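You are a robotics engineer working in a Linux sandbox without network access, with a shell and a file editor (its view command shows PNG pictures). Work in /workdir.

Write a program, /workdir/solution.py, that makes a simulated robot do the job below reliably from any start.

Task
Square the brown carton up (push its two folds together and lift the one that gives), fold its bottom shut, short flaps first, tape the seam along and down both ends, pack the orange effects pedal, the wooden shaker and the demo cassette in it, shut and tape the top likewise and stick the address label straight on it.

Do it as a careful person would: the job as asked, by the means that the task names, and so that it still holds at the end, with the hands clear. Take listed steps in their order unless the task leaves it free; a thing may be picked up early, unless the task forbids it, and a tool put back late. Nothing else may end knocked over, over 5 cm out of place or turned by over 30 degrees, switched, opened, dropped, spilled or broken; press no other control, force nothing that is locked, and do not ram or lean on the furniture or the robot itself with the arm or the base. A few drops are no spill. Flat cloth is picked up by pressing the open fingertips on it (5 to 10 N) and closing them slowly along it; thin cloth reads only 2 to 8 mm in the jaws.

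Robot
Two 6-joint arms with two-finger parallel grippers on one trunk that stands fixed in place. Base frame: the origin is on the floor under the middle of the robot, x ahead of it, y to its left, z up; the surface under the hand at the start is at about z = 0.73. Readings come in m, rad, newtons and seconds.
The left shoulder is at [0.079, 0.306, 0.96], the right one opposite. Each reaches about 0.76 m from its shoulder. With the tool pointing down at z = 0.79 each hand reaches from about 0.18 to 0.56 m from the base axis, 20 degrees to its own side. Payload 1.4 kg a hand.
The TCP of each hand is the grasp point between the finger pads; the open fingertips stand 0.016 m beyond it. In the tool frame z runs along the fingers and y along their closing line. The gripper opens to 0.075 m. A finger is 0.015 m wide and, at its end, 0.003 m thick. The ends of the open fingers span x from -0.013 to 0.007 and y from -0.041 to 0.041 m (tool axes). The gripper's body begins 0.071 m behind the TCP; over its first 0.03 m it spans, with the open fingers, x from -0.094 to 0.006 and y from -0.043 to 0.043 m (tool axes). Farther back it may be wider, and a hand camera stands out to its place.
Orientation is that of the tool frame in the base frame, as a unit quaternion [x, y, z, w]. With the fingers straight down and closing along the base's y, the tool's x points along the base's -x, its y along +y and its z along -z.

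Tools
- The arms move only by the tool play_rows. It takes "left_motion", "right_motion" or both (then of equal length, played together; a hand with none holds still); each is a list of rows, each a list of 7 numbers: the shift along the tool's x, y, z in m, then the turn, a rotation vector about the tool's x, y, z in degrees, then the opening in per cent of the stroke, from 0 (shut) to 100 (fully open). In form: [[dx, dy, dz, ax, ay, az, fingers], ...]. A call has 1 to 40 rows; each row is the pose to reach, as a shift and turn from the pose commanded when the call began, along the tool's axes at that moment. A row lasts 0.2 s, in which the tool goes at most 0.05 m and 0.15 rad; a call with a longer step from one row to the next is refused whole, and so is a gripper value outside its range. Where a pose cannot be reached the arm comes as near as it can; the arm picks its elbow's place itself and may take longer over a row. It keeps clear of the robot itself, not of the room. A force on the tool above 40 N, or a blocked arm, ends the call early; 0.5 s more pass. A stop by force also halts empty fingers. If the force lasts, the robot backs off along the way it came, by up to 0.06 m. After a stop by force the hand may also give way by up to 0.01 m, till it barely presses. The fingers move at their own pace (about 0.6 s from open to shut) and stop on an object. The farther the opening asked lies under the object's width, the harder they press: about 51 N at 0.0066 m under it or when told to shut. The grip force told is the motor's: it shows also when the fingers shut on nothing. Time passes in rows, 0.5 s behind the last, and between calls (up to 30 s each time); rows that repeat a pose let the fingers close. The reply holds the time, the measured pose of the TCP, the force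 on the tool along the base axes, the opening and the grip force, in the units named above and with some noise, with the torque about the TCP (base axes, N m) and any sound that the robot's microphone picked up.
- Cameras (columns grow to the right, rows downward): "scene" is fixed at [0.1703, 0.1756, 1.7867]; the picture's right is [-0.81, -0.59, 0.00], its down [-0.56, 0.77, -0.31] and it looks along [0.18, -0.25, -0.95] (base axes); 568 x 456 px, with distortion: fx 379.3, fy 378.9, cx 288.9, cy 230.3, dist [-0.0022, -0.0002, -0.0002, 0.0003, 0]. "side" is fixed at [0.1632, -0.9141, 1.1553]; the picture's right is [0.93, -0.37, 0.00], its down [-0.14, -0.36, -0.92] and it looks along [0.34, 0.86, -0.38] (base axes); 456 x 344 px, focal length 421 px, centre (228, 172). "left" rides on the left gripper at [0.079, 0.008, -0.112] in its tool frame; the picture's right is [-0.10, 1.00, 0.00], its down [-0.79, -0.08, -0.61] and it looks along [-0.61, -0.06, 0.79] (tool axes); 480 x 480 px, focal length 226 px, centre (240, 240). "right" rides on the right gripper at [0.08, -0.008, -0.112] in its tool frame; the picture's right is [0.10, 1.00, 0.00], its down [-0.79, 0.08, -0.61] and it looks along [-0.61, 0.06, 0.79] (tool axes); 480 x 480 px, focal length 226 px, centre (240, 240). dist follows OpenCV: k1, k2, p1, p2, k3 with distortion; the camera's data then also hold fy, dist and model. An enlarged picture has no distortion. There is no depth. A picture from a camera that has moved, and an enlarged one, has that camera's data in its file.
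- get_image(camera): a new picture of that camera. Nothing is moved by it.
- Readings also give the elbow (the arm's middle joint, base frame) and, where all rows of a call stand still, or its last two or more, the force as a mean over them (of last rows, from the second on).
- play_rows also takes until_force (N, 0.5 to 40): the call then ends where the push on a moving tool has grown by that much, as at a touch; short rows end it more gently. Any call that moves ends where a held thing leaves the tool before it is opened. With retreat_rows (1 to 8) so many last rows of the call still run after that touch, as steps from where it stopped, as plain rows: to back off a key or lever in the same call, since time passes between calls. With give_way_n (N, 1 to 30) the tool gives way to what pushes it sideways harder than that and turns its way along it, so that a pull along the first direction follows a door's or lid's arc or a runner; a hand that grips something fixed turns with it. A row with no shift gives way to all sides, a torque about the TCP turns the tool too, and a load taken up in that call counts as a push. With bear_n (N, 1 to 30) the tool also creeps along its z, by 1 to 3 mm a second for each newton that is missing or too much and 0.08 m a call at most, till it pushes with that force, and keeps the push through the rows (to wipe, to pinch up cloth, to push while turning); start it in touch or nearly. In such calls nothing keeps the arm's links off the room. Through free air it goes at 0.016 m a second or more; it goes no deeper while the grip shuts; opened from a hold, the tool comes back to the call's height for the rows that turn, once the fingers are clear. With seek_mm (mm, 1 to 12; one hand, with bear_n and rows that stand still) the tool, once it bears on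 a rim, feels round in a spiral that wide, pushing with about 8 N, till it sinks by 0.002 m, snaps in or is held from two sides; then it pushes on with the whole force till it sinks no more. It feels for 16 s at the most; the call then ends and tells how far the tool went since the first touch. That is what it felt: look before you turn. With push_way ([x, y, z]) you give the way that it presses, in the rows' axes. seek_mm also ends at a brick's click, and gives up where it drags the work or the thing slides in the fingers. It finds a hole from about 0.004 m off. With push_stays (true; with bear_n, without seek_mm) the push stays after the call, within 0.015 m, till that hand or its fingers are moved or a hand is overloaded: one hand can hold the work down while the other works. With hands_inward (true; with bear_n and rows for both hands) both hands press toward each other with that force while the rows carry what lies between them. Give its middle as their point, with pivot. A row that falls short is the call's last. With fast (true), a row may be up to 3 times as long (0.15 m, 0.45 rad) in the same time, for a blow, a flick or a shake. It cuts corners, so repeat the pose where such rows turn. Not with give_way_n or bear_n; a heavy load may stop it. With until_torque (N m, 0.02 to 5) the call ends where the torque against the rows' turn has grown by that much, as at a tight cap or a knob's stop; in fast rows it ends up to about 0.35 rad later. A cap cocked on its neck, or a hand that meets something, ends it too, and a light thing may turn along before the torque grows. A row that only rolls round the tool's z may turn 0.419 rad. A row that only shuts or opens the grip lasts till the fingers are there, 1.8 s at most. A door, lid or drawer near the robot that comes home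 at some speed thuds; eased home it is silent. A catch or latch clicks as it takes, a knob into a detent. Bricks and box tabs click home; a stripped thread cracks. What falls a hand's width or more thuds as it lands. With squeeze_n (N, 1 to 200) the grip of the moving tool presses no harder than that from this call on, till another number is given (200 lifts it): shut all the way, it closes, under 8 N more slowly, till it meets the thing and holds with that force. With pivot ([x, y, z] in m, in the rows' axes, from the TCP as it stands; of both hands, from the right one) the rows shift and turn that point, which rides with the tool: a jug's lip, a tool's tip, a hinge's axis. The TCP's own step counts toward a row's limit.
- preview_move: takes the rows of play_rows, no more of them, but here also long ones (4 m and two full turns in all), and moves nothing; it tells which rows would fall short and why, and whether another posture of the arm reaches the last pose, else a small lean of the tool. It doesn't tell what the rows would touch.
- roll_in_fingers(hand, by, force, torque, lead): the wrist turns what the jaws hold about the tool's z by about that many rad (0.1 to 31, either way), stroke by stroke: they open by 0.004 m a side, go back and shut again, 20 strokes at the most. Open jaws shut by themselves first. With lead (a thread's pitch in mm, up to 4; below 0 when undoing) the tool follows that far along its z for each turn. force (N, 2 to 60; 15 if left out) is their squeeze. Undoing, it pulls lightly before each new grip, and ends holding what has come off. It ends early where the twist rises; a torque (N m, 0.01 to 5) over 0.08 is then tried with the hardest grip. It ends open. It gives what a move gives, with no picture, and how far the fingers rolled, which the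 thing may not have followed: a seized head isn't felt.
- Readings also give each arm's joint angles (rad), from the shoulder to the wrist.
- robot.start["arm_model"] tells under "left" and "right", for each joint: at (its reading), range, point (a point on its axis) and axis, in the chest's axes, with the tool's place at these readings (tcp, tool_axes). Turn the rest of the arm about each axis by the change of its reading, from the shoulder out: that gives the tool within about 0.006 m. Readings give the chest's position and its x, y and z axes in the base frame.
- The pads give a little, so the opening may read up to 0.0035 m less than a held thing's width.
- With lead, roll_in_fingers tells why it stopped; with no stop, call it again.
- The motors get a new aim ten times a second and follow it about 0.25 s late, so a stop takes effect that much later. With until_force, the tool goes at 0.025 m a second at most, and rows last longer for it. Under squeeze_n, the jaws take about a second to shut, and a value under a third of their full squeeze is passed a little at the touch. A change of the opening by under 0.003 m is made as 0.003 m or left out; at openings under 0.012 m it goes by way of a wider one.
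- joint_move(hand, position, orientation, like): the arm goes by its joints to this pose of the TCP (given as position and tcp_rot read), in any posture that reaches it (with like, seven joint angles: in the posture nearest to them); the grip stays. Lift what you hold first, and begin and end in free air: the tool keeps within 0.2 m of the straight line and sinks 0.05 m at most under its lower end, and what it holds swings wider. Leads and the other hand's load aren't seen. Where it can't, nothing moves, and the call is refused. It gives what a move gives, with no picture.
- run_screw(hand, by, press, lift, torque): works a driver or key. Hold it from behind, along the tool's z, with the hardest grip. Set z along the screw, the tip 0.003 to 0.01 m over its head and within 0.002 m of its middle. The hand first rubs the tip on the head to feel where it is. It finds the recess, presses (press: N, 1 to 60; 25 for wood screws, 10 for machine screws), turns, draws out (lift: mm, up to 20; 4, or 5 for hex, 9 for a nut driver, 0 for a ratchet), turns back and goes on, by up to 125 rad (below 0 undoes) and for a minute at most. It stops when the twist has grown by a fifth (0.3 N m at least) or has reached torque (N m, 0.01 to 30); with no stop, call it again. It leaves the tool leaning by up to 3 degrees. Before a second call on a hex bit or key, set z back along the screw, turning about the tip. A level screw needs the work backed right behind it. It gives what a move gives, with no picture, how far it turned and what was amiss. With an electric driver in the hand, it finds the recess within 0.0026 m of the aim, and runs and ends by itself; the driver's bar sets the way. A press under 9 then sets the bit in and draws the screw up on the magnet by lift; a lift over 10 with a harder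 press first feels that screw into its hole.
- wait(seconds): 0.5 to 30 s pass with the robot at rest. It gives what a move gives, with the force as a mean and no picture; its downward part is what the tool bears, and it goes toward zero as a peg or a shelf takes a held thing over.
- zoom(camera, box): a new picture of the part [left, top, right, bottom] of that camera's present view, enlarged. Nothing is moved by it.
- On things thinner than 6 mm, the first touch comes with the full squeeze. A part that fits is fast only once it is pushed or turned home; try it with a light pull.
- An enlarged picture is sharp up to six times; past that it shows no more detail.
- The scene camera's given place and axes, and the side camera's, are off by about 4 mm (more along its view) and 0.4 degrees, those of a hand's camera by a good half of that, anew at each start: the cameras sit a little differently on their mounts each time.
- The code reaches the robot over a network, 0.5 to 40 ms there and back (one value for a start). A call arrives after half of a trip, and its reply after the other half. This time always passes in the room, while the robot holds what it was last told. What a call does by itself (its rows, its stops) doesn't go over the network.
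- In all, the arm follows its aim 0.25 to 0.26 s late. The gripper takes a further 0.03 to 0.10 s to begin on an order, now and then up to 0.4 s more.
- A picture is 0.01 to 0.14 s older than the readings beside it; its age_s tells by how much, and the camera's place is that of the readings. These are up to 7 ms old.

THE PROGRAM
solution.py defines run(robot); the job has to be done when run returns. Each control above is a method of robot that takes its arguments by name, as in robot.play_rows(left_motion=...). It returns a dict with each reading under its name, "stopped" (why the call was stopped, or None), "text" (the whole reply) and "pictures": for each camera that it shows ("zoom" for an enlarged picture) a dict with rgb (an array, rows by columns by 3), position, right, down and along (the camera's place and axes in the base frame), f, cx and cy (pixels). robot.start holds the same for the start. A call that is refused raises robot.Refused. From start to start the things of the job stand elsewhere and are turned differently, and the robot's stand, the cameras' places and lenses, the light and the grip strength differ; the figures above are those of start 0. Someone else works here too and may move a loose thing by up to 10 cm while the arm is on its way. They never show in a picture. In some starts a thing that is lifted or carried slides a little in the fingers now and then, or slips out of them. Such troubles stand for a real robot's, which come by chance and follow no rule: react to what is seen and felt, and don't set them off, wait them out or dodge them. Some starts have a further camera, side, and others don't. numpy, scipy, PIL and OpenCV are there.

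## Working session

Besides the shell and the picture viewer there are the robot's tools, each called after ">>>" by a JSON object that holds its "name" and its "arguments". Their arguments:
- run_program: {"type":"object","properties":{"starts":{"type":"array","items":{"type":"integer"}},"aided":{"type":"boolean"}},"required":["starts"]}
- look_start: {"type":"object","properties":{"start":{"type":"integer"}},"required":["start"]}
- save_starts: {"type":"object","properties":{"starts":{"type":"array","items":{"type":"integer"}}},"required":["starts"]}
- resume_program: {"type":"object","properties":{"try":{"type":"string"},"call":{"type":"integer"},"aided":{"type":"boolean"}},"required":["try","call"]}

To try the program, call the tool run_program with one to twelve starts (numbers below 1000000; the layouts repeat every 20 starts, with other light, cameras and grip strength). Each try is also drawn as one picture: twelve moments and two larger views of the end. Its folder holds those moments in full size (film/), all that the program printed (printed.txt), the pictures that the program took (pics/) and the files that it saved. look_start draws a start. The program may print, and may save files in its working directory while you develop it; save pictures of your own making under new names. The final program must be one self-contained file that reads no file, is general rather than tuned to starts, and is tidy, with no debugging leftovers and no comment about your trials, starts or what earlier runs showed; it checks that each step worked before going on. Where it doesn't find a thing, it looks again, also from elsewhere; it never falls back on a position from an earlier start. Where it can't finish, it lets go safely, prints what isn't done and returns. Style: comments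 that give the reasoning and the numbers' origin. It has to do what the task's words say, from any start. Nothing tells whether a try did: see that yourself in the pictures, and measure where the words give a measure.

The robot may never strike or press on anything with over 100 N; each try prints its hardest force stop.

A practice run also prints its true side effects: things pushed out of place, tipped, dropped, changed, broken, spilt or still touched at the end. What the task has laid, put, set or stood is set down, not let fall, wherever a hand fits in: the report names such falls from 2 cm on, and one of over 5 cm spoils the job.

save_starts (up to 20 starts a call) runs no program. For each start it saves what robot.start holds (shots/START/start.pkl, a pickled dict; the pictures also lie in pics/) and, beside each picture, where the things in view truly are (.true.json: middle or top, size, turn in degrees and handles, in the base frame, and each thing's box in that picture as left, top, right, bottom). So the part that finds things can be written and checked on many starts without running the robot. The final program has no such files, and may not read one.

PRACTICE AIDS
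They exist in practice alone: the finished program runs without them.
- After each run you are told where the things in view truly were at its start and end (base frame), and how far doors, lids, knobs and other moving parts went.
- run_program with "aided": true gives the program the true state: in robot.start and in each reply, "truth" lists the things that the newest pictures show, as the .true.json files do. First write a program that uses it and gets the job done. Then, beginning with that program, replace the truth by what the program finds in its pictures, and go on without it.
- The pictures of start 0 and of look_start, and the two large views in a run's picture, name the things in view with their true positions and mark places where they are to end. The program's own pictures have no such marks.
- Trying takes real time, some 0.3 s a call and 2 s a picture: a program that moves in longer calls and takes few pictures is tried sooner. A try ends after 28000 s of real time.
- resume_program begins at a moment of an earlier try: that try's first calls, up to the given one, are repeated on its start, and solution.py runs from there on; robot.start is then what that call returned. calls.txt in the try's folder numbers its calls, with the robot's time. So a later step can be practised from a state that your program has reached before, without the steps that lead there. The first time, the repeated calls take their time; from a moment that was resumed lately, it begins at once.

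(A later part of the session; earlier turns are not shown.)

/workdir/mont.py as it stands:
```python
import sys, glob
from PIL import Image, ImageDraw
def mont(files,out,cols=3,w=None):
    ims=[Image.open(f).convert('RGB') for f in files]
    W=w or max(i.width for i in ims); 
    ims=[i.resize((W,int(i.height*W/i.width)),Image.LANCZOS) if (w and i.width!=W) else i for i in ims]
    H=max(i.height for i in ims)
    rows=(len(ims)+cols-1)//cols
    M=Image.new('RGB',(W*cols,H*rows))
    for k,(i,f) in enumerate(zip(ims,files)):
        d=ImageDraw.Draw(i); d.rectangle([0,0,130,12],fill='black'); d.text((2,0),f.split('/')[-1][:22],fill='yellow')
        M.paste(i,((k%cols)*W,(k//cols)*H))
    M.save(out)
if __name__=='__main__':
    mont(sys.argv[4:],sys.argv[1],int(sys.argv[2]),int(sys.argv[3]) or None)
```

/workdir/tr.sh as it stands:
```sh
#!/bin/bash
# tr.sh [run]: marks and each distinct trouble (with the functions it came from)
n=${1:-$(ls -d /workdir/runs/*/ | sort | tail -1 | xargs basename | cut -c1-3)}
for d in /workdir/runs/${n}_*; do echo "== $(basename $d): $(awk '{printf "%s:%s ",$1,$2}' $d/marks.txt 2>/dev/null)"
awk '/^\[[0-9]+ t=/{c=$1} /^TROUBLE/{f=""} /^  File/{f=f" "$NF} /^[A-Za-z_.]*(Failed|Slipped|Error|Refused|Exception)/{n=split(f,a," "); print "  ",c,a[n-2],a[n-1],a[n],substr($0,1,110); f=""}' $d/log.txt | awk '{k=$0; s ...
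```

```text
truly, at the start (base frame, m): brown carton middle [0.375, -0.135, 0.732], turned -90.0 degrees; orange effects pedal middle [0.347, 0.056, 0.749], turned -94.0 degrees; brown carton inside top [0.33, -0.135, 0.808], turned -90.0 degrees; wooden shaker middle [0.286, 0.142, 0.748], turned 99.0 degrees; demo cassette middle [0.565, -0.21, 0.765], turned -88.0 degrees; address label middle [0.5, 0.105, 0.805], turned -90.0 degrees; woofer middle [0.315, 0.415, 0.759], turned -90.0 degrees; brown carton back wall middle [0.375, -0.285, 0.741], turned to 178.0 degrees (shut 90.0, open 0.0); brass thumb nut middle [0.295, 0.513, 0.737], turned -90.0 degrees; brown carton back bottom flap middle [0.286, -0.285, 0.741], turned to 0.0 degrees (shut 90.0, open 0.0); brown carton right wall middle [0.375, -0.315, 0.734], turned to 2.0 degrees (shut 90.0, open 0.0); brown carton back top flap middle [0.464, -0.285, 0.741], turned to 0.0 degrees (shut 90.0, open 0.0); brass thumb nut middle [0.35, 0.513, 0.737], turned -90.0 degrees; brown carton left wall middle [0.375, -0.105, 0.738], turned to 2.0 degrees (shut 90.0, open 0.0); brown carton right bottom flap middle [0.29, -0.315, 0.734], turned to -0.0 degrees (shut 90.0, open 0.0); woofer ring middle [0.315, 0.295, 0.735], turned -90.0 degrees
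truly, at the end (base frame, m): brown carton middle [0.485, -0.156, 0.782], turned -61.0 degrees; orange effects pedal middle [0.43, -0.239, 0.757], turned -61.0 degrees; brown carton inside top [0.418, -0.193, 0.738], turned -61.0 degrees; wooden shaker middle [0.398, -0.183, 0.754], turned -60.0 degrees; demo cassette middle [0.418, -0.206, 0.768], turned -152.0 degrees; address label middle [0.392, -0.207, 0.835], turned -151.0 degrees; woofer ring middle [0.316, 0.296, 0.735], turned -90.0 degrees; woofer middle [0.315, 0.415, 0.759], turned -90.0 degrees; brass thumb nut middle [0.295, 0.513, 0.737], turned -90.0 degrees; grey baffle middle [0.49, 0.288, 0.741], turned 0.0 degrees; brass thumb nut middle [0.35, 0.513, 0.737], turned -90.0 degrees; plywood frame middle [0.49, 0.435, 0.742], turned 0.0 degrees; label feeder middle [0.526, 0.105, 0.767], turned -90.0 degrees; red tape gun middle [0.412, -0.522, 0.759], turned 10.0 degrees
truly, parts that move: brown carton back wall turns from 90 (shut) to 0 (open) degrees: 178 at the start, 46.1 to 178 on the way, 91.2 at the end; brown carton back bottom flap turns from 90 (shut) to 0 (open) degrees: 0 at the start, -6.4 to 90.3 on the way, 90 at the end; brown carton right wall turns from 90 (shut) to 0 (open) degrees: 2 at the start, 2 to 133.9 on the way, 88.8 at the end; brown carton back top flap turns from 90 (shut) to 0 (open) degrees: 0 at the start, -4 to 90.3 on the way, 90.1 at the end; brown carton left wall turns from 90 (shut) to 0 (open) degrees: 2 at the start, 2 to 133.9 on the way, 88.8 at the end; brown carton right bottom flap turns from 90 (shut) to 0 (open) degrees: -0 at the start, -0 to 132.4 on the way, 89.7 at the end; brown carton front bottom flap turns from 90 (shut) to 0 (open) degrees: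 0 at the start, -0.7 to 90.3 on the way, 90 at the end; brown carton right top flap turns from 90 (shut) to 0 (open) degrees: -0 at the start, -0.1 to 129.6 on the way, 89.9 at the end

start 58: the program ran to its end; ended at 1237 s after 732 calls; force stops 0; side effects: none; picture: runs/112_start58/film.png
truly, at the start (base frame, m): brown carton middle [0.451, -0.067, 0.732], turned -86.0 degrees; orange effects pedal middle [0.393, 0.119, 0.749], turned -84.0 degrees; brown carton inside top [0.407, -0.07, 0.808], turned -86.0 degrees; wooden shaker middle [0.456, 0.195, 0.748], turned 97.0 degrees; demo cassette middle [0.617, 0.001, 0.765], turned -92.0 degrees; address label middle [0.57, 0.192, 0.805], turned -88.0 degrees; woofer middle [0.365, 0.515, 0.759], turned -90.0 degrees; woofer ring middle [0.365, 0.395, 0.735], turned -90.0 degrees; brass thumb nut middle [0.345, 0.613, 0.737], turned -90.0 degrees; brown carton left bottom flap middle [0.365, -0.043, 0.738], turned to 0.0 degrees (shut 90.0, open 0.0); brown carton front bottom flap middle [0.363, -0.073, 0.732], turned to 0.0 degrees (shut 90.0, open 0.0); brass thumb nut middle [0.4, 0.613, 0.737], turned -90.0 degrees; brown carton back bottom flap middle [0.373, -0.222, 0.741], turned to 0.0 degrees (shut 90.0, open 0.0); brown carton left wall middle [0.449, -0.037, 0.738], turned to 2.0 degrees (shut 90.0, open 0.0); brown carton right bottom flap middle [0.379, -0.252, 0.734], turned to -0.0 degrees (shut 90.0, open 0.0); brown carton back wall middle [0.462, -0.216, 0.741], turned to 178.0 degrees (shut 90.0, open 0.0)
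truly, at the end (base frame, m): brown carton middle [0.49, -0.139, 0.782], turned -53.0 degrees; orange effects pedal middle [0.447, -0.232, 0.757], turned -51.0 degrees; brown carton inside top [0.429, -0.185, 0.738], turned -53.0 degrees; wooden shaker middle [0.408, -0.181, 0.754], turned 129.0 degrees; demo cassette middle [0.434, -0.201, 0.768], turned -142.0 degrees; address label middle [0.404, -0.201, 0.835], turned -142.0 degrees; woofer ring middle [0.365, 0.395, 0.735], turned -90.0 degrees; woofer middle [0.365, 0.515, 0.759], turned -90.0 degrees; grey baffle middle [0.54, 0.388, 0.741], turned 0.0 degrees; label feeder middle [0.596, 0.193, 0.767], turned -88.0 degrees; red tape gun middle [0.491, -0.39, 0.759], turned 3.0 degrees; brown carton back top flap middle [0.401, -0.212, 0.833], turned to 90.1 degrees (shut 90.0, open 0.0); brown carton back wall middle [0.37, -0.235, 0.782], turned to 91.5 degrees (shut 90.0, open 0.0); brown carton right top flap middle [0.471, -0.242, 0.829], turned to 89.9 degrees (shut 90.0, open 0.0); brown carton right wall middle [0.495, -0.272, 0.782], turned to 88.5 degrees (shut 90.0, open 0.0); plywood frame middle [0.54, 0.535, 0.742], turned 0.0 degrees
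truly, parts that move: brown carton left bottom flap turns from 90 (shut) to 0 (open) degrees: 0 at the start, 0 to 171 on the way, 89.7 at the end; brown carton front bottom flap turns from 90 (shut) to 0 (open) degrees: 0 at the start, -1.5 to 90.5 on the way, 90 at the end; brown carton back bottom flap turns from 90 (shut) to 0 (open) degrees: 0 at the start, -3.5 to 90.3 on the way, 90 at the end; brown carton left wall turns from 90 (shut) to 0 (open) degrees: 2 at the start, 2 to 135 on the way, 88.5 at the end; brown carton right bottom flap turns from 90 (shut) to 0 (open) degrees: -0 at the start, -0 to 138.3 on the way, 89.7 at the end; brown carton back wall turns from 90 (shut) to 0 (open) degrees: 178 at the start, 45 to 178 on the way, 91.5 at the end; brown carton right wall turns from 90 (shut) to 0 (open) degrees: 2 at the start, 2 to 135 on the way, 88.5 at the end; brown carton left top flap turns from 90 (shut) to 0 (open) degrees: 0 at the start, 0 to 172 on the way, 94.2 at the end

start 76: the program ran to its end; ended at 1613 s after 869 calls; force stops 0; side effects: none; picture: runs/112_start76/film.png
truly, at the start (base frame, m): orange effects pedal middle [0.363, 0.024, 0.749], turned 142.0 degrees; brown carton inside top [0.254, -0.296, 0.808], turned -58.0 degrees; wooden shaker middle [0.2, 0.025, 0.748], turned 0.0 degrees; demo cassette middle [0.511, -0.192, 0.765], turned -98.0 degrees; address label middle [0.468, -0.037, 0.805], turned -97.0 degrees; woofer middle [0.265, 0.315, 0.759], turned -90.0 degrees; brown carton back bottom flap middle [0.295, -0.447, 0.741], turned to 0.0 degrees (shut 90.0, open 0.0); brass thumb nut middle [0.3, 0.413, 0.737], turned -90.0 degrees; brown carton front bottom flap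 middle [0.216, -0.319, 0.732], turned to 0.0 degrees (shut 90.0, open 0.0); brass thumb nut middle [0.245, 0.413, 0.737], turned -90.0 degrees; brown carton left bottom flap middle [0.204, -0.291, 0.738], turned to 0.0 degrees (shut 90.0, open 0.0); brown carton back wall middle [0.371, -0.4, 0.741], turned to 178.0 degrees (shut 90.0, open 0.0); brown carton right bottom flap middle [0.314, -0.47, 0.734], turned to -0.0 degrees (shut 90.0, open 0.0); plywood frame middle [0.44, 0.335, 0.742], turned 0.0 degrees; brown carton left wall middle [0.276, -0.247, 0.738], turned to 2.0 degrees (shut 90.0, open 0.0); woofer ring middle [0.265, 0.195, 0.735], turned -90.0 degrees
truly, at the end (base frame, m): brown carton middle [0.458, -0.231, 0.782], turned -65.0 degrees; orange effects pedal middle [0.395, -0.313, 0.757], turned 116.0 degrees; brown carton inside top [0.389, -0.263, 0.738], turned -65.0 degrees; wooden shaker middle [0.366, -0.254, 0.754], turned -64.0 degrees; demo cassette middle [0.388, -0.276, 0.768], turned -154.0 degrees; address label middle [0.361, -0.273, 0.835], turned -154.0 degrees; plywood frame middle [0.44, 0.335, 0.742], turned 0.0 degrees; woofer middle [0.265, 0.315, 0.759], turned -90.0 degrees; grey baffle middle [0.44, 0.188, 0.741], turned 0.0 degrees; woofer ring middle [0.265, 0.195, 0.735], turned -90.0 degrees; speaker back panel middle [0.42, 0.515, 0.788], turned -90.0 degrees; brown carton back wall middle [0.32, -0.298, 0.782], turned to 90.9 degrees (shut 90.0, open 0.0); brown carton back top flap middle [0.354, -0.282, 0.833], turned to 90.0 degrees (shut 90.0, open 0.0); red tape gun middle [0.367, -0.577, 0.759], turned 10.0 degrees; oak parts strip middle [0.275, 0.585, 0.736], turned -90.0 degrees; brown carton right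 top flap middle [0.418, -0.327, 0.829], turned to 89.9 degrees (shut 90.0, open 0.0)
truly, parts that move: brown carton back bottom flap turns from 90 (shut) to 0 (open) degrees: 0 at the start, -5.3 to 90.4 on the way, 90 at the end; brown carton front bottom flap turns from 90 (shut) to 0 (open) degrees: 0 at the start, 0 to 90.5 on the way, 90 at the end; brown carton left bottom flap turns from 90 (shut) to 0 (open) degrees: 0 at the start, 0 to 172 on the way, 89.7 at the end; brown carton back wall turns from 90 (shut) to 0 (open) degrees: 178 at the start, 46.7 to 178 on the way, 90.9 at the end; brown carton right bottom flap turns from 90 (shut) to 0 (open) degrees: -0 at the start, -0 to 134 on the way, 89.7 at the end; brown carton left wall turns from 90 (shut) to 0 (open) degrees: 2 at the start, 2 to 133.3 on the way, 89.1 at the end; brown carton back top flap turns from 90 (shut) to 0 (open) degrees: 0 at the start, -3.4 to 90.3 on the way, 90 at the end; brown carton front top flap turns from 90 (shut) to 0 (open) degrees: 0 at the start, -1.7 to 90.3 on the way, 90.2 at the end
```

```bash
cd /workdir; ./tr.sh 112 5 | cut -c1-210
```

```text
== 112_start40: survey:65 square:183 stand:193 close1:296 
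== 112_start46: survey:65 square:133 stand:144 close1:254 seal1:332 turn:349 pedal:383 shaker:404 cassette:433 close2:524 seal2:604 label:659 tidy:664 
== 112_start47: survey:66 square:123 stand:137 close1:236 
== 112_start55: survey:65 square:141 stand:152 close1:262 seal1:352 turn:368 pedal:406 shaker:426 cassette:474 close2:561 seal2:638 label:685 tidy:709 
== 112_start56: survey:69 square:260 stand:272 close1:397 seal1:486 turn:515 pedal:539 
   [198 attempt <lambda> square a_base.Failed: the carton does not open
   [568 <lambda> pack uncover a_base.Failed: the shaker is out of both hands' reach
== 112_start57: survey:65 square:189 stand:269 close1:382 seal1:475 turn:491 pedal:510 shaker:548 cassette:580 close2:666 seal2:739 label:788 tidy:816 
== 112_start58: survey:103 square:160 stand:173 close1:285 seal1:361 turn:377 pedal:399 shaker:437 cassette:484 close2:573 seal2:656 label:703 tidy:732 
== 112_start59: survey:65 square:104 stand:115 close1:241 seal1:337 turn:368 pedal:388 shaker:426 cassette:480 close2:573 seal2:648 label:699 tidy:722 
   [444 travel travel glide a_base.Failed: a move was stopped: stopped in row 24 (right hand): the arm was blocked; the commanded pose is 
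== 112_start63: survey:66 square:125 stand:136 close1:249 seal1:324 turn:341 pedal:362 shaker:396 cassette:426 close2:519 seal2:594 label:650 tidy:675 
== 112_start65: survey:65 square:106 stand:117 close1:228 seal1:322 turn:338 pedal:359 shaker:397 cassette:422 close2:508 seal2:582 label:630 tidy:653 
== 112_start72: survey:66 square:152 stand:167 close1:296 seal1:390 turn:415 pedal:466 
== 112_start76: survey:65 square:187 stand:198 close1:318 seal1:505 turn:530 pedal:555 shaker:612 cassette:635 close2:723 seal2:798 label:846 tidy:869 
```

```bash
cd /workdir; for s in 40 47; do echo == $s; awk '/MARK stand/{f=1} f' runs/112_start$s/log.txt | cut -c1-170 | grep -v "^  File\|^    \|^$\| push [0-9]" | sed -n 12,62p; done
```

```text
== 40
fold 2 left [-1.   40.   -0.06]
arrange 451 0.71 1.36 [0.71, 0.88]
[247 t=417] peek short held [-1. -3.  2.] [-0.2125  0.268  -0.9397] th=87 lbf=96 rbf=92 [0.293, -0.246, 0.856] -68 90
[266 t=449] track 0.97 [  0.369  -0.218 -69.818] 87 [90. 76. 49.  0.] | true th=88 fbf=50 lbf=96 rbf=85 [0.295, -0.243, 0.856] -70 90 err [1. 2. 1.] 0.2
arrange 115 0.29 1.03 [1.0, 0.81, 0.29, 0.39, 0.64, 0.64]
fold 3 left [  1.   -30.     0.06]
[282 t=476] track 0.92 [  0.36   -0.223 -70.673] 94 [84. 85. 50. 50.] | true th=87 bbf=50 fbf=50 lbf=96 rbf=89 ftf=2 [0.286, -0.246, 0.856] -71 90 err [ 4. -7.  0.] 0.3
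[284 t=478] track 0.98 [  0.36   -0.224 -70.867] 87 [84. 85. 50. 50.] | true th=87 bbf=50 fbf=50 rbf=89 ftf=2 [0.286, -0.246, 0.856] -71 90 err [0. 1. 1.] 0.1
places [  0.36   -0.223 -71.325] [0.15 0.15]
places [  0.38  -0.22 -66.  ] [0.85 0.03]
arrange 31 0.87 1.5 [0.99, 1.0, 1.0, 1.0]
drag [  0.3596  -0.2232 -71.3247] [  0.38  -0.22 -66.  ] 31
[295 t=500] track 0.98 [  0.373  -0.22  -66.48 ] 87 [84. 85. 50. 50.] | true th=87 bbf=49 fbf=51 lbf=95 rbf=89 [0.301, -0.249, 0.856] -66 90 err [0. 2. 1.] -0.5
places [  0.373  -0.22  -66.48 ] [0.75 0.75]
places [  0.38  -0.22 -66.  ] [0.85 0.03]
MARK close1 call 296 t=504 real 144 MB 253
arrange 0 0.25 1.0 [1.0, 1.0, 0.87, 0.25, 1.0, 1.0, 0.99]
TROUBLE     self.seal()
a_base.Cramped: the tape gun can't be moved
[302 t=514] track 0.98 [  0.373  -0.22  -66.239] 88 [84. 85. 50. 50.] | true th=87 bbf=49 fbf=51 lbf=95 rbf=89 [0.301, -0.249, 0.856] -66 90 err [1. 1. 1.] -0.2
places [  0.38  -0.22 -66.  ] [0.85 0.03]
arrange 22 0.88 1.51 [0.91, 1.0, 1.0, 0.97]
drag [  0.3731  -0.2199 -66.2393] [  0.38  -0.22 -66.  ] 22
[312 t=539] track 0.98 [  0.374  -0.22  -66.242] 87 [84. 85. 50. 50.] | true th=87 bbf=50 fbf=51 lbf=95 rbf=89 [0.303, -0.249, 0.856] -66 90 err [-1.  2.  1.] -0.2
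places [  0.374  -0.22  -66.242] [0.75 0.75]
places [  0.38  -0.22 -66.  ] [0.85 0.03]
arrange 0 0.25 1.0 [1.0, 1.0, 0.87, 0.25, 1.0, 1.0, 1.0]
TROUBLE     self.seal()
a_base.Cramped: the tape gun can't be moved
[318 t=552] track 0.98 [  0.374  -0.22  -66.176] 87 [84. 85. 50. 50.] | true th=87 fbf=51 rbf=89 [0.303, -0.249, 0.856] -66 90 err [-0.  2.  1.] -0.2
places [  0.38  -0.22 -66.  ] [0.85 0.03]
arrange 22 0.87 1.5 [0.92, 1.0, 1.0, 0.97]
drag [  0.3742  -0.2199 -66.1764] [  0.38  -0.22 -66.  ] 22
[328 t=573] track 0.98 [  0.373  -0.222 -65.958] 87 [84. 85. 50. 50.] | true th=87 bbf=50 fbf=51 lbf=95 rbf=89 [0.302, -0.251, 0.856] -66 90 err [-0.  1.  1.] 0.0
places [  0.373  -0.222 -65.958] [0.55 0.55]
places [  0.38  -0.22 -66.  ] [0.85 0.03]
arrange 0 0.2 0.8 [1.0, 1.0, 0.83, 0.2, 1.0, 1.0, 0.99]
TROUBLE     self.seal()
a_base.Cramped: the tape gun can't be moved
[334 t=587] track 0.98 [  0.374  -0.222 -65.864] 87 [84. 85. 50. 50.] | true th=87 bbf=50 fbf=51 lbf=95 rbf=89 [0.302, -0.251, 0.856] -66 90 err [0. 1. 1.] 0.1
places [  0.38  -0.22 -66.  ] [0.85 0.03]
arrange 22 0.87 1.5 [0.9, 1.0, 1.0, 0.97]
drag [  0.3735  -0.2221 -65.8636] [  0.38  -0.22 -66.  ] 22
[344 t=610] track 0.98 [  0.375  -0.221 -64.948] 89 [84. 85. 50. 50.] | true th=87 bbf=50 fbf=51 lbf=95 rbf=89 [0.304, -0.251, 0.856] -65 90 err [ 1. -1.  1.] 0.1
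places [  0.375  -0.221 -64.948] [0.26 0.26]
places [  0.38  -0.22 -66.  ] [0.85 0.03]
arrange 31 0.92 1.54 [1.0, 1.0, 1.0, 1.0]
drag [  0.3749  -0.2209 -64.9484] [  0.38  -0.22 -66.  ] 31
[353 t=632] track 0.95 [  0.375  -0.222 -65.583] 92 [84. 85. 50. 50.] | true th=87 bbf=50 fbf=51 lbf=95 rbf=89 [0.303, -0.253, 0.856] -66 90 err [ 3. -3.  1.] 0.4
places [  0.375  -0.222 -65.583] [0.52 0.52]
places [  0.38  -0.22 -66.  ] [0.85 0.03]
== 47
fold 2 left [-1.   40.   -0.06]
arrange 451 0.65 1.32 [0.67, 0.65]
[186 t=294] peek short held [-1. -2. -1.] [-0.2067  0.2725 -0.9397] th=87 lbf=95 rbf=92 [0.311, -0.249, 0.856] -67 90
[205 t=325] track 0.96 [  0.388  -0.224 -67.985] 90 [90. 74. 49.  0.] | true th=89 fbf=51 lbf=95 rbf=86 [0.314, -0.251, 0.856] -68 90 err [ 3. -2.  1.] 0.0
arrange 115 0.3 1.04 [1.0, 0.82, 0.3, 0.42, 0.66, 0.66]
fold 3 left [  1.   -30.     0.06]
[226 t=357] track 0.96 [  0.374  -0.234 -67.164] 89 [90. 74. 49. 49.] | true th=88 bbf=50 fbf=51 lbf=95 rbf=88 ftf=2 [0.299, -0.261, 0.856] -67 90 err [ 4. -2.  0.] -0.2
places [  0.374  -0.234 -67.164] [-0.31 -0.31]
places [  0.4   -0.22 -62.  ] [ 0.89 -0.43]
arrange 31 1.0 1.6 [1.0, 1.0, 1.0, 1.0]
drag [  0.3742  -0.2343 -67.1638] [  0.4   -0.22 -62.  ] 31
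[235 t=380] track 0.97 [  0.401  -0.222 -63.017] 89 [90. 74. 49. 49.] | true th=88 bbf=48 fbf=51 lbf=95 rbf=88 [0.329, -0.253, 0.856] -63 90 err [ 3. -3.  1.] -0.0
places [  0.401  -0.222 -63.017] [0.86 0.86]
places [  0.4   -0.22 -62.  ] [ 0.89 -0.43]
MARK close1 call 236 t=384 real 134 MB 253
arrange 0 0.41 1.12 [1.0, 1.0, 1.0, 0.41, 1.0, 1.0, 1.0]
confirm tape gun 0.99 [ 2.5 -1.8 -0.2]
[245 t=397] taken tape gun right 0.0218 [ 0.26 -0.   -0.97]
holder 0.88 [ 0.71 -0.   -0.71]
flaps hold it up 14.0 [90. 74. 49. 49.]
[253 t=421] peek held [-0.0306 -0.0017  0.1796] [-1.   2.6 13.6] th=88 bbf=90 fbf=90 lbf=95 rbf=90 [0.329, -0.253, 0.856] -63 90
[254 t=423] roll [-140.  -55.  -10.    0.    0.] [-140.   -2.  -58.] [ 2. -0.  0.]
[255 t=426] roll [-118.  -62.  -10.    2.    0.] [-120.   -1.  -64.] [ 3. -0. -1.]
[256 t=428] roll [-120.  -62.  -10.    8.    0.] [-112.   -3.  -62.] [ 7. -0.  1.]
[257 t=430] roll [-120.    0.  -10.    6.    0.] [-113.   -5.   -7.] [ 6. -1. -0.]
[258 t=430] peek leg th=88 bbf=90 fbf=90 lbf=95 rbf=90 [0.329, -0.253, 0.856] -63 90
[259 t=432] roll [-120.    4.  -10.    0.    0.] [-123.   -2.   -1.] [1. 0. 0.]
[260 t=433] roll [-108.   24.  -10.    0.    0.] [-107.   -1.   18.] [-1. -1.  1.]
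[261 t=434] roll [-100.   18.  -10.    0.    0.] [-101.   -2.   16.] [ 0. -0.  1.]
[262 t=436] roll [-100.   12.  -10.    0.    7.] [-102.   -0.   10.] [ 1. -2.  7.]
[263 t=439] roll [-42.  10.  -8.   1.   7.] [-47.   3.  10.] [1. 0. 7.]
[264 t=439] peek first end th=88 bbf=90 fbf=90 lbf=95 rbf=90 [0.329, -0.253, 0.856] -63 90
[268 t=452] roll [20. 10. 15.  1.  7.] [22.  3. 11.] [1. 0. 6.]
[269 t=455] roll [50. 11. 35.  1.  7.] [55.  1. 11.] [1. 0. 7.]
[270 t=458] roll [70. 11. 55.  1.  7.] [72. -1.  8.] [ 1. -0.  8.]
[271 t=461] roll [85.  8. 78.  1.  7.] [83. -1.  6.] [0. 0. 7.]
[272 t=461] peek top th=88 bbf=90 fbf=53 lbf=95 [0.33, -0.251, 0.856] -63 90
anchor [0.4] [  0.06 -45.    65.     0.  ]
[276 t=468] peek anchor [-0.0626  0.0497  0.1796] [-0.8  0.3 11.3] th=88 bbf=90 fbf=53 lbf=95 rbf=90 [0.33, -0.251, 0.856] -63 90
[277 t=469] roll [89.  6. 78.  1.  6.] [89. -1.  6.] [ 1. -1.  6.]
[278 t=470] roll [95.  6. 78.  1.  6.] [94. -0.  6.] [ 1. -0.  6.]
[279 t=471] roll [101.   6.  78.   1.   6.] [100.   0.   6.] [ 1. -1.  6.]
[280 t=472] roll [107.   6.  78.   1.   4.] [119.  10.  -8.] [-0.  0.  1.]
[281 t=473] roll [119. -19.  78.  -2.   0.] [118.   1. -18.] [-0. -1.  0.]
[282 t=474] roll [118. -20.  78.  -6.   1.] [116.  -0. -17.] [-4.  0.  2.]
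[283 t=476] roll [118. -44.  64.  -6.   1.] [104.  -8. -36.] [-4.  1.  0.]
[284 t=478] roll [118. -68.  50.  -6.   1.] [102.  -9. -63.] [-4.  0. -1.]
[285 t=478] peek second end [-0.0649  0.0458  0.1799] [ 0.6  0.9 12.5] th=88 bbf=90 fbf=53 lbf=95 rbf=90 [0.337, -0.266, 0.856] -61 90
[286 t=480] roll [102. -63.  42.  -3.   0.] [101.  -3. -64.] [-5. -1.  1.]
[287 t=482] roll [102. -63.  33.  -3.   0.] [103.  -0. -62.] [-5. -1.  1.]
[288 t=485] roll [137. -63.  45.   0.   0.] [136.  -3. -65.] [ 0.  0. -0.]
```

```bash
cd /workdir; echo == 47; awk '/\[288 t/{f=1} f' runs/112_start47/log.txt | cut -c1-200 | grep -v "^  File\|^    \|^$\| push [0-9]\| roll " | head -60; echo == 72;  awk '/MARK turn/{f=1} f' runs/112_start72/log.txt | cut -c1-170 | grep -v "^  File\|^    \|^$\| push [0-9]" | head -50; echo == 56;  awk '/MARK turn/{f=1} f' runs/112_start56/log.txt | cut -c1-170 | grep -v "^  File\|^    \|^$\| push [0-9]" | head -50
```

```text
== 47
[289 t=485] peek cut th=90 bbf=90 fbf=53 lbf=95 rbf=90 [0.342, -0.273, 0.856] -61 90
[300 t=509] track 0.99 [  0.411  -0.238 -61.355] 90 [90. 90. 90. 90.] | true th=90 rbf=87 [0.342, -0.274, 0.856] -61 90 err [ 2. -1.  0.] -0.4
tape [[-0.3, -0.1, -0.4, 0.2, -0.0, 0.7, -2.1, -2.2, -3.4, -1.1, -2.8, 0.8, -0.2, 0.9, -0.2, 1.2, 0.1], [-1.7, -4.4, -4.5, -6.3, -5.0, -6.6, -12.8, -13.8, -12.9, -15.0, -14.3, -7.5, -5.4, -8.0, -5.6, 
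tape [[0.1, -0.0, -0.0], [-0.1, -0.0, 0.0]]
tape [[-0.1, -0.1, -0.0], [-0.2, 0.0, 0.0]]
arrange 0 0.57 1.25 [1.0, 1.0, 0.96, 0.57, 1.0, 1.0, 1.0]
confirm tape gun 0.98 [7.4 3.7 0.8]
[321 t=544] taken tape gun right 0.0218 [ 0.26 -0.   -0.97]
[322 t=545]   !! stopped in row 5 (right hand): the held thing left the tool; the commanded pose is now the measured one
[328 t=553] track 0.99 [  0.411  -0.239 -61.292] 91 [90. 90. 90. 90.] | true th=90 bbf=53 fbf=53 lbf=95 rbf=87 [0.342, -0.274, 0.856] -61 90 err [ 2. -2.  1.] -0.3
tape [[-0.3, 0.3, -0.1, 0.8, -0.1, 1.1, -2.8, -1.0, -2.4, -0.8, -2.2, 1.1, 0.1, 1.0, 0.1, 0.9, 0.5], [-2.2, -5.6, -5.5, -7.6, -5.6, -7.9, -15.2, -15.1, -11.5, -16.4, -15.6, -7.8, -5.7, -7.9, -5.7, -7.
tape [[0.0, 0.0, -0.1], [0.0, 0.1, 0.1]]
tape [[-0.0, -0.2, -0.1], [-0.2, -0.0, 0.1]]
arrange 0 0.56 1.25 [1.0, 1.0, 0.96, 0.56, 1.0, 1.0, 1.0]
TROUBLE     self.seal()
a_base.Cramped: the tape gun can't be moved
[345 t=587] track 0.99 [  0.411  -0.239 -61.197] 90 [90. 90. 90. 90.] | true th=90 bbf=53 fbf=53 lbf=95 rbf=87 [0.342, -0.274, 0.856] -61 90 err [ 2. -2.  1.] -0.2
places [  0.41   -0.22  -61.197] [ 0.95 -0.1 ]
arrange 36 1.0 1.6 [1.0, 1.0, 1.0, 1.0]
drag [  0.4111  -0.2386 -61.1974] [  0.41    -0.22   -61.1974] 210 -15
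[351 t=603] peek slid 0.0000 [-3. -0. -1.] [-1.4 -3.2  8.3] th=90 bbf=90 fbf=83 lbf=94 rbf=90 btf=3 [0.354, -0.24, 0.856] -64 90
[354 t=607] track 0.99 [  0.424  -0.21  -64.589] 90 [90. 90. 90. 90.] | true th=90 bbf=53 fbf=53 lbf=94 rbf=87 [0.353, -0.24, 0.856] -64 90 err [ 1. -2.  1.] -0.6
places [  0.424  -0.21  -64.589] [-1.9 -1.9]
places [  0.39   -0.23  -64.589] [ 0.6  -0.32]
arrange 41 1.0 1.6 [1.0, 1.0, 1.0, 1.0]
drag [  0.4239  -0.2097 -64.5889] [  0.39    -0.23   -64.5889] 240 -15
[360 t=622] peek slid 0.0027 [-1.  3. -3.] [ 2.   2.1 10.6] th=90 bbf=90 fbf=90 lbf=94 rbf=90 ftf=16 [0.329, -0.24, 0.852] -69 85
[363 t=626] track 0.99 [  0.414  -0.21  -66.627] 90 [90. 90. 90. 90.] | true th=90 bbf=53 fbf=48 lbf=94 rbf=88 ftf=6 [0.34, -0.238, 0.856] -66 90 err [ 3. -2.  1.] -0.6
places [  0.414  -0.21  -66.627] [-1.46 -1.46]
places [  0.38  -0.24 -66.  ] [ 0.4  -0.51]
arrange 41 1.0 1.6 [1.0, 1.0, 1.0, 1.0]
drag [  0.4137  -0.2099 -66.6267] [  0.38  -0.24 -66.  ] 240 -15
[369 t=641] peek slid 0.0040 [-2. -3. -3.] [0.7 3.9 9.5] th=89 bbf=90 fbf=90 lbf=94 rbf=90 ftf=16 rtf=2 [0.316, -0.255, 0.852] -69 85
[372 t=644] track 0.99 [  0.397  -0.228 -66.803] 89 [90. 90. 90. 90.] | true th=89 bbf=53 fbf=49 lbf=94 rbf=88 ftf=6 [0.323, -0.255, 0.856] -67 90 err [ 4. -2.  1.] 0.2
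places [  0.397  -0.228 -66.803] [-1.02 -1.02]
places [  0.38  -0.24 -66.  ] [ 0.4  -0.59]
arrange 36 1.0 1.6 [1.0, 1.0, 1.0, 1.0]
drag [  0.3975  -0.2275 -66.8029] [  0.38  -0.24 -66.  ] 210 -15
[378 t=658] peek slid 0.0000 [-3.  1. -4.] [-0.2  2.2  9. ] th=90 bbf=90 fbf=85 lbf=94 rbf=90 ftf=18 [0.317, -0.256, 0.852] -68 88
[381 t=662] track 0.99 [  0.39   -0.229 -64.198] 88 [90. 90. 90. 90.] | true th=89 bbf=53 fbf=53 lbf=94 rbf=88 ftf=7 [0.318, -0.258, 0.856] -64 90 err [ 2. -2.  1.] -0.2
tape [[-0.1, -0.1, -0.0, 0.2, -0.1, -0.3, -3.3, -3.8, -2.2, -2.7, -0.0, -0.2, -0.0, -0.1, -0.2, -0.0, 0.3], [-1.7, -3.5, -4.6, -4.9, -4.5, -4.8, -11.7, -13.5, -11.1, -13.2, -12.1, -4.3, -4.0, -4.3, -3
tape [[-0.0, -0.0, 0.0], [0.0, 0.1, 0.1]]
tape [[-0.1, -0.1, 1.2], [-0.1, -0.2, -0.2]]
arrange 0 0.31 1.05 [1.0, 1.0, 0.92, 0.31, 1.0, 1.0, 1.0]
TROUBLE     self.seal()
a_base.Cramped: the tape gun can't be moved
[398 t=696] track 0.99 [  0.391  -0.228 -64.399] 89 [90. 90. 90. 90.] | true th=89 bbf=53 fbf=53 lbf=94 rbf=88 ftf=7 [0.318, -0.258, 0.856] -64 90 err [ 3. -2.  1.] -0.4
places [  0.39   -0.23  -64.399] [ 0.75 -0.3 ]
arrange 36 1.0 1.6 [1.0, 1.0, 1.0, 1.0]
drag [  0.3906  -0.2284 -64.3992] [  0.39    -0.23   -64.3992] 210 -15
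[405 t=713] peek slid 0.0000 [25. 10. 42.] [-0.2  5.2 19.6] th=92 bbf=34 fbf=51 lbf=94 rbf=89 btf=15 ftf=8 [0.341, -0.255, 0.856] -65 91
[408 t=717] track 0.99 [  0.398  -0.228 -64.765] 91 [90. 90. 90. 90.] | true th=92 bbf=42 fbf=51 lbf=94 rbf=88 ftf=7 [0.327, -0.261, 0.856] -64 90 err [ 2. -2.  1.] -0.8
places [  0.398  -0.228 -64.765] [-0.13 -0.13]
places [  0.38   -0.24  -64.765] [ 0.67 -0.31]
arrange 36 1.0 1.6 [1.0, 1.0, 1.0, 1.0]
drag [  0.3976  -0.2284 -64.7655] [  0.38    -0.24   -64.7655] 210 -15
[412 t=729] peek slid 0.0000 [-2.  2.  3.] [ 1.5  1.4 11.5] th=90 bbf=64 fbf=64 lbf=94 rbf=88 btf=4 ftf=14 [0.338, -0.254, 0.854] -62 89
[415 t=733] track 0.99 [  0.415  -0.217 -61.154] 90 [90. 90. 90. 90.] | true th=90 bbf=53 fbf=47 lbf=94 rbf=88 ftf=7 [0.345, -0.251, 0.856] -61 90 err [ 2. -3.  0.] -0.2
places [  0.415  -0.217 -61.154] [0.15 0.15]
places [  0.41   -0.22  -61.154] [ 0.95 -0.06]
== 72
MARK turn call 415 t=751 real 57 MB 248
shift effects pedal right 0.02 [ 0.4635  0.1108 89.5664] [ 0.44 -0.36 30.  ]
confirm effects pedal 0.0 [0. 0. 0.]
shift effects pedal right 0.06 [ 0.4635  0.1108 89.4239] [ 0.44 -0.36 30.  ]
[431 t=781] taken effects pedal right 0.0398 [ 0.36 -0.38 -0.85]
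confirm effects pedal 0.44 [ 0.8 -4.7  1.8]
[455 t=826] taken effects pedal right 0.0395 [ 0.28 -0.   -0.96]
stow effects pedal -10 0.219 0.85 [0.3  0.33 0.36 0.38 0.43 0.53]
confirm carton 0.78 [ 2.6 -1.3 -0.4]
release [ 46. -38.  50.] [0.1 0.7 1.1] 0.0395
MARK pedal call 466 t=844 real 67 MB 248
TROUBLE ne 15, in <lambda>
a_base.Cramped: the shaker can't be moved
[471 t=855] track 0.99 [  0.401  -0.162 -61.267] 89 [0. 0. 0. 0.] | true th=90 bbf=90 rbf=90 [0.468, -0.119, 0.782] -61 90 err [ 1. -7.  1.] -0.3
places [  0.46  -0.08 -50.  ] [1.03 0.64]
arrange 121 0.67 1.34 [0.67, 1.0, 1.0, 0.67]
drag [  0.4015  -0.1615 -61.2675] [  0.4   -0.16 -62.  ] 13
[480 t=874] track 0.99 [  0.399  -0.161 -61.648] 89 [0. 0. 0. 0.] | true th=90 bbf=90 rbf=90 [0.465, -0.12, 0.782] -62 90 err [ 2. -6.  1.] 0.4
places [  0.399  -0.161 -61.648] [0.96 0.96]
places [  0.46  -0.08 -50.  ] [1.03 0.64]
TROUBLE ne 15, in <lambda>
a_base.Cramped: the shaker can't be moved
[485 t=885] track 0.99 [  0.399  -0.161 -61.608] 89 [0. 0. 0. 0.] | true th=90 bbf=90 rbf=90 [0.465, -0.12, 0.782] -62 90 err [ 2. -6.  1.] 0.4
places [  0.46  -0.08 -50.  ] [1.03 0.64]
arrange 121 0.67 1.34 [0.67, 1.0, 1.0, 0.67]
drag [  0.3991  -0.1614 -61.6083] [  0.4   -0.16 -62.  ] 13
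[494 t=904] track 0.99 [  0.398  -0.161 -61.401] 89 [0. 0. 0. 0.] | true th=90 bbf=90 rbf=90 [0.465, -0.119, 0.782] -62 90 err [ 1. -7.  1.] 0.6
places [  0.398  -0.161 -61.401] [0.95 0.95]
places [  0.46  -0.08 -50.  ] [1.03 0.64]
TROUBLE ne 15, in <lambda>
a_base.Cramped: the shaker can't be moved
[499 t=914] track 0.99 [  0.398  -0.161 -61.382] 89 [0. 0. 0. 0.] | true th=90 bbf=90 rbf=90 [0.465, -0.119, 0.782] -62 90 err [ 1. -6.  1.] 0.6
places [  0.46  -0.08 -50.  ] [1.03 0.64]
arrange 121 0.67 1.34 [0.67, 1.0, 1.0, 0.67]
drag [  0.3982  -0.161  -61.3815] [  0.4   -0.16 -62.  ] 13
[508 t=933] track 0.99 [  0.398  -0.16  -61.207] 89 [0. 0. 0. 0.] | true th=90 bbf=90 rbf=90 [0.465, -0.118, 0.782] -61 90 err [ 1. -6.  1.] -0.2
places [  0.398  -0.16  -61.207] [0.93 0.93]
places [  0.46  -0.08 -50.  ] [1.03 0.64]
TROUBLE ne 15, in <lambda>
a_base.Cramped: the shaker can't be moved
me in STOWAGE],
a_base.Cramped: the shaker can't be moved
[509 t=933] peek failed th=90 bbf=90 rbf=90 [0.465, -0.118, 0.782] -61 90
== 56
MARK turn call 515 t=1086 real 63 MB 288
confirm effects pedal 0.46 [ 2.9  3.3 -0.2]
[528 t=1112] taken effects pedal right 0.0394 [ 0.28  0.   -0.96]
stow effects pedal -5 0.224 0.71 [0.25 0.33 0.41 0.48 0.56 0.67]
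confirm carton 0.84 [ 6.8 -5.2 -0.7]
release [ 45. -40.  49.] [ 0.8  0.  -1.2] 0.0394
MARK pedal call 539 t=1129 real 28 MB 288
confirm shaker 0.01 [-112.3  -51.1   95.5]
TROUBLE ne 15, in <lambda>
a_base.Cramped: the shaker can't be moved
[556 t=1153] track 0.92 [  0.403  -0.255 -59.977] 89 [0. 0. 0. 0.] | true th=-819  [0.47, -0.216, 0.782] -61 90 err [ 0. -2.  1.] 1.0
[557 t=1153] track 0.92 [  0.404  -0.255 -60.035] 89 [0. 0. 0. 0.] | true th=-819  [0.47, -0.216, 0.782] -61 90 err [ 1. -2.  1.] 1.0
places [  0.4   -0.26 -62.  ] [1.01 0.34]
arrange 5 1.0 1.6 [1.0, 1.0, 1.0, 1.0]
drag [  0.4035  -0.2552 -59.979 ] [  0.4   -0.26 -62.  ] 5
[568 t=1177] track 0.93 [  0.402  -0.256 -60.115] 89 [0. 0. 0. 0.] | true th=88 bbf=90 ltf=7 [0.468, -0.217, 0.782] -61 90 err [ 1. -2.  1.] 0.9
places [  0.402  -0.256 -60.115] [1. 1.]
places [  0.4   -0.26 -62.  ] [1.01 0.34]
TROUBLE Traceback (most recent call last):
a_base.Failed: the shaker is out of both hands' reach
[577 t=1191] track 0.92 [  0.401  -0.256 -60.439] 89 [0. 0. 0. 0.] | true th=-819  [0.468, -0.217, 0.782] -61 90 err [ 1. -2.  1.] 0.6
[578 t=1191] track 0.93 [  0.401  -0.255 -60.281] 89 [0. 0. 0. 0.] | true th=-819  [0.468, -0.217, 0.782] -61 90 err [ 1. -2.  1.] 0.7
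TROUBLE Traceback (most recent call last):
a_base.Failed: the shaker is out of both hands' reach
[588 t=1202] track 0.92 [  0.401  -0.255 -59.995] 89 [0. 0. 0. 0.] | true th=-819  [0.468, -0.217, 0.782] -61 90 err [ 1. -1.  1.] 1.0
[589 t=1202] track 0.92 [  0.402  -0.256 -59.881] 89 [0. 0. 0. 0.] | true th=-819  [0.468, -0.217, 0.782] -61 90 err [ 1. -1.  1.] 1.1
TROUBLE Traceback (most recent call last):
a_base.Failed: the shaker is out of both hands' reach
aise bad
a_base.Failed: the shaker is out of both hands' reach
[595 t=1202] peek failed th=-819  [0.468, -0.217, 0.782] -61 90
```

```bash
cd /workdir; cat src/o_pack.py; python3 mont.py v/a.png 3 520 $(ls runs/112_start40/film/* | tail -3 | head -1) $(ls runs/112_start72/film/* | tail -3 | head -1) $(ls runs/112_start56/film/* | tail -3 | head -1); ls runs/112_start40/film/
```

```text
from n_turn import *


def stowing(frame, along, height, lean):
    """The right hand in or over the open carton, with its camera over the near flap."""
    return frame * by_tip(xyz(along, STOW_TIP[1] + 0.0005 * (STOW_LEAN - lean), height), xyz(0, -sin(lean), -cos(lean)), vec(0, -1, 0))


class Packer(Turner):
    """Packs the three things."""

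    def pack(self, thing):
        for _ in range(3):
            self.uncover(thing)
            self.fetch(thing, uses(thing))
            try:
                return self.stow(thing)
            except Slipped:
                self.lost("right")
        raise Failed(f"the {thing.name} keeps slipping out of the hand")

    def uncover(self, thing):
        """Clear the way to a thing that neither hand can get at: of loose things, and then of the carton."""
        ways = [("right", uses(thing), 1.0)] + [(hand, grasps(thing), 0.0) for hand in HANDS]
        others = [other for other in self.loose() if other is not thing]

        def best_way(*but):
            found = [(score, hand, pose) for hand, choices, _ in ways for score, _, pose in self.ways_to_take(hand, thing, choices, *but)]
            return max(found, key=lambda way: way[0], default=(-9, None, None))

        for _ in range(2):
            if best_way()[0] > 0:
                return
            self.find(thing)
        past_carton, ideal = best_way(*others), best_way(self.carton, *others)
        if ideal[1] is None:
            raise Failed(f"the {thing.name} is out of both hands' reach")
        enough = min(0, ideal[0] - 0.3)
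        room = [Cloud("arms", self.taking_room(thing, *(past_carton if past_carton[0] > enough else ideal)[1:]))]
        for other in others:
            if not self.put_aside(other, room + self.zone):
                self.put_aside(other, room)
        if best_way()[0] <= enough:
            self.draw_off(thing, ways)

    def taking_room(self, thing, hand, pose):
        return self.arm_at(hand, Pose.stack([pose, pose * Pose(-0.06 * UP)]), self.opening_for(thing))

    def draw_off(self, thing, ways):
        """Slide the carton off a thing, to where the right hand can still pack it."""
        carton = self.carton
        frames = flat_pose(*grid(np.arange(0.28, 0.5, 0.02), np.arange(-0.46, 0.05, 0.03), np.arange(-110, -35, 10)))
        frames = frames[self.ground.depth(frames(self.footprint().corners()[::2] * 0.8)).min(-1) > 0]
        frames = frames[clearance(placed(carton.blocks[0].balls(0.025), frames), self.obstacles(carton)[1:] + self.trunk) > 0.01]
        stations = [("right", stowing(frames, STOWAGE[thing.name][0], height, lean), 0.03, []) for height, lean in ((STOW_TIP[2], STOW_LEAN), (0.26, -30))]
        packable, best = self.rate(stations, self.obstacles(carton, thing)[1:]), np.full(len(frames.p), -9.0)
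        for hand, choices, bonus in ways:
            for score, _, pose in self.ways_to_take(hand, thing, choices, carton)[:8]:
                gap = clearance(placed(self.taking_room(thing, hand, pose), frames.inv()), carton.blocks)
                best = np.maximum(best, np.minimum(score, gap / 0.02 - 0.3) + bonus * (gap > 0.015))
        worth = best + comfort(np.minimum(packable, 0.5)) + self.nearness(carton, frames) - carton.frame.gap(frames)[1] / 2
        order = np.argsort(-worth)[:24]
        log("uncover", np.round(worth[order[0]], 2), np.round(best[order[0]], 2), np.round(packable[order[0]], 2))  #D
        self.zone, self.site = [], []
        self.drag(frames[order], worth[order])

    def stow(self, thing):
        """Lower what the right hand holds into the carton."""
        for _ in range(3):
            way = self.hold_over(thing)
            if self.confirm("right", self.carton):
                break
        # The arm's errors are taken out while the thing still hangs free; once it touches, it would drag the carton along.
        for pose in way[1:]:
            error = np.clip(self.cmd["right"].p - self.pose("right").p, -0.012, 0.012)
            self.glide({"right": pose.moved(error)}, speed=0.07, hold=1)
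        for _ in range(2):
            high = self.tip("right")[2] - BENCH - STOW_TIP[2]
            if high > 0.001:
                self.move({"right": self.cmd["right"].moved(-min(high, 0.008) * UP)}, speed=0.04, hold=1)
        self.check_hold("right")
        log("release", np.round(1000 * self.carton.frame.inv()(self.tip("right"))), self.force("right"), self.width("right"))  #D
        self.move({"right": [self.width("right") + 0.009]}, hold=3)
        self.let_go("right", None)
        self.glide({"right": way[::-1]}, speed=0.1)

    def hold_over(self, thing):
        """Bring a thing over its place in the carton; returns the tool's way down from there."""
        carton, along = self.carton, STOWAGE[thing.name][0]
        # High up the wrist can't hold the tool upright, so it leans away from the robot there.
        leans = np.arange(-5, -41, -5)
        hanging = placed(self.load["right"], stowing(Pose(), 0, 0, leans))
        heights = carton.blocks[0].half[2] * 2 + 0.015 - (hanging[..., 2] - hanging[..., 3]).min(-1)
        ease = self.ease("right", stowing(carton.frame, along, heights, leans), self.obstacles(carton))
        k = int((np.minimum(ease, 0.6) + leans / 200).argmax())
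        way = [stowing(carton.frame, along, height, np.interp(height, (0.1, heights[k]), (STOW_LEAN, leans[k])))
               for height in np.linspace(heights[k], STOW_TIP[2] + 0.008, 6)]
        log("stow", thing.name, leans[k], round(heights[k], 3), np.round(ease[k], 2), np.round(self.arm["right"].solve(Pose.stack(way))[1], 2))  #D
        self.make_way("right", Pose.stack(way))
        self.travel("right", self.bearing_load("right", way[0]), self.obstacles(), speed=0.15)
        self.check_hold("right")
        return way
00_0s.png
01_24s.png
02_50s.png
03_84s.png
04_92s.png
05_145s.png
06_198s.png
07_280s.png
08_395s.png
09_514s.png
10_573s.png
11_637s.png
```

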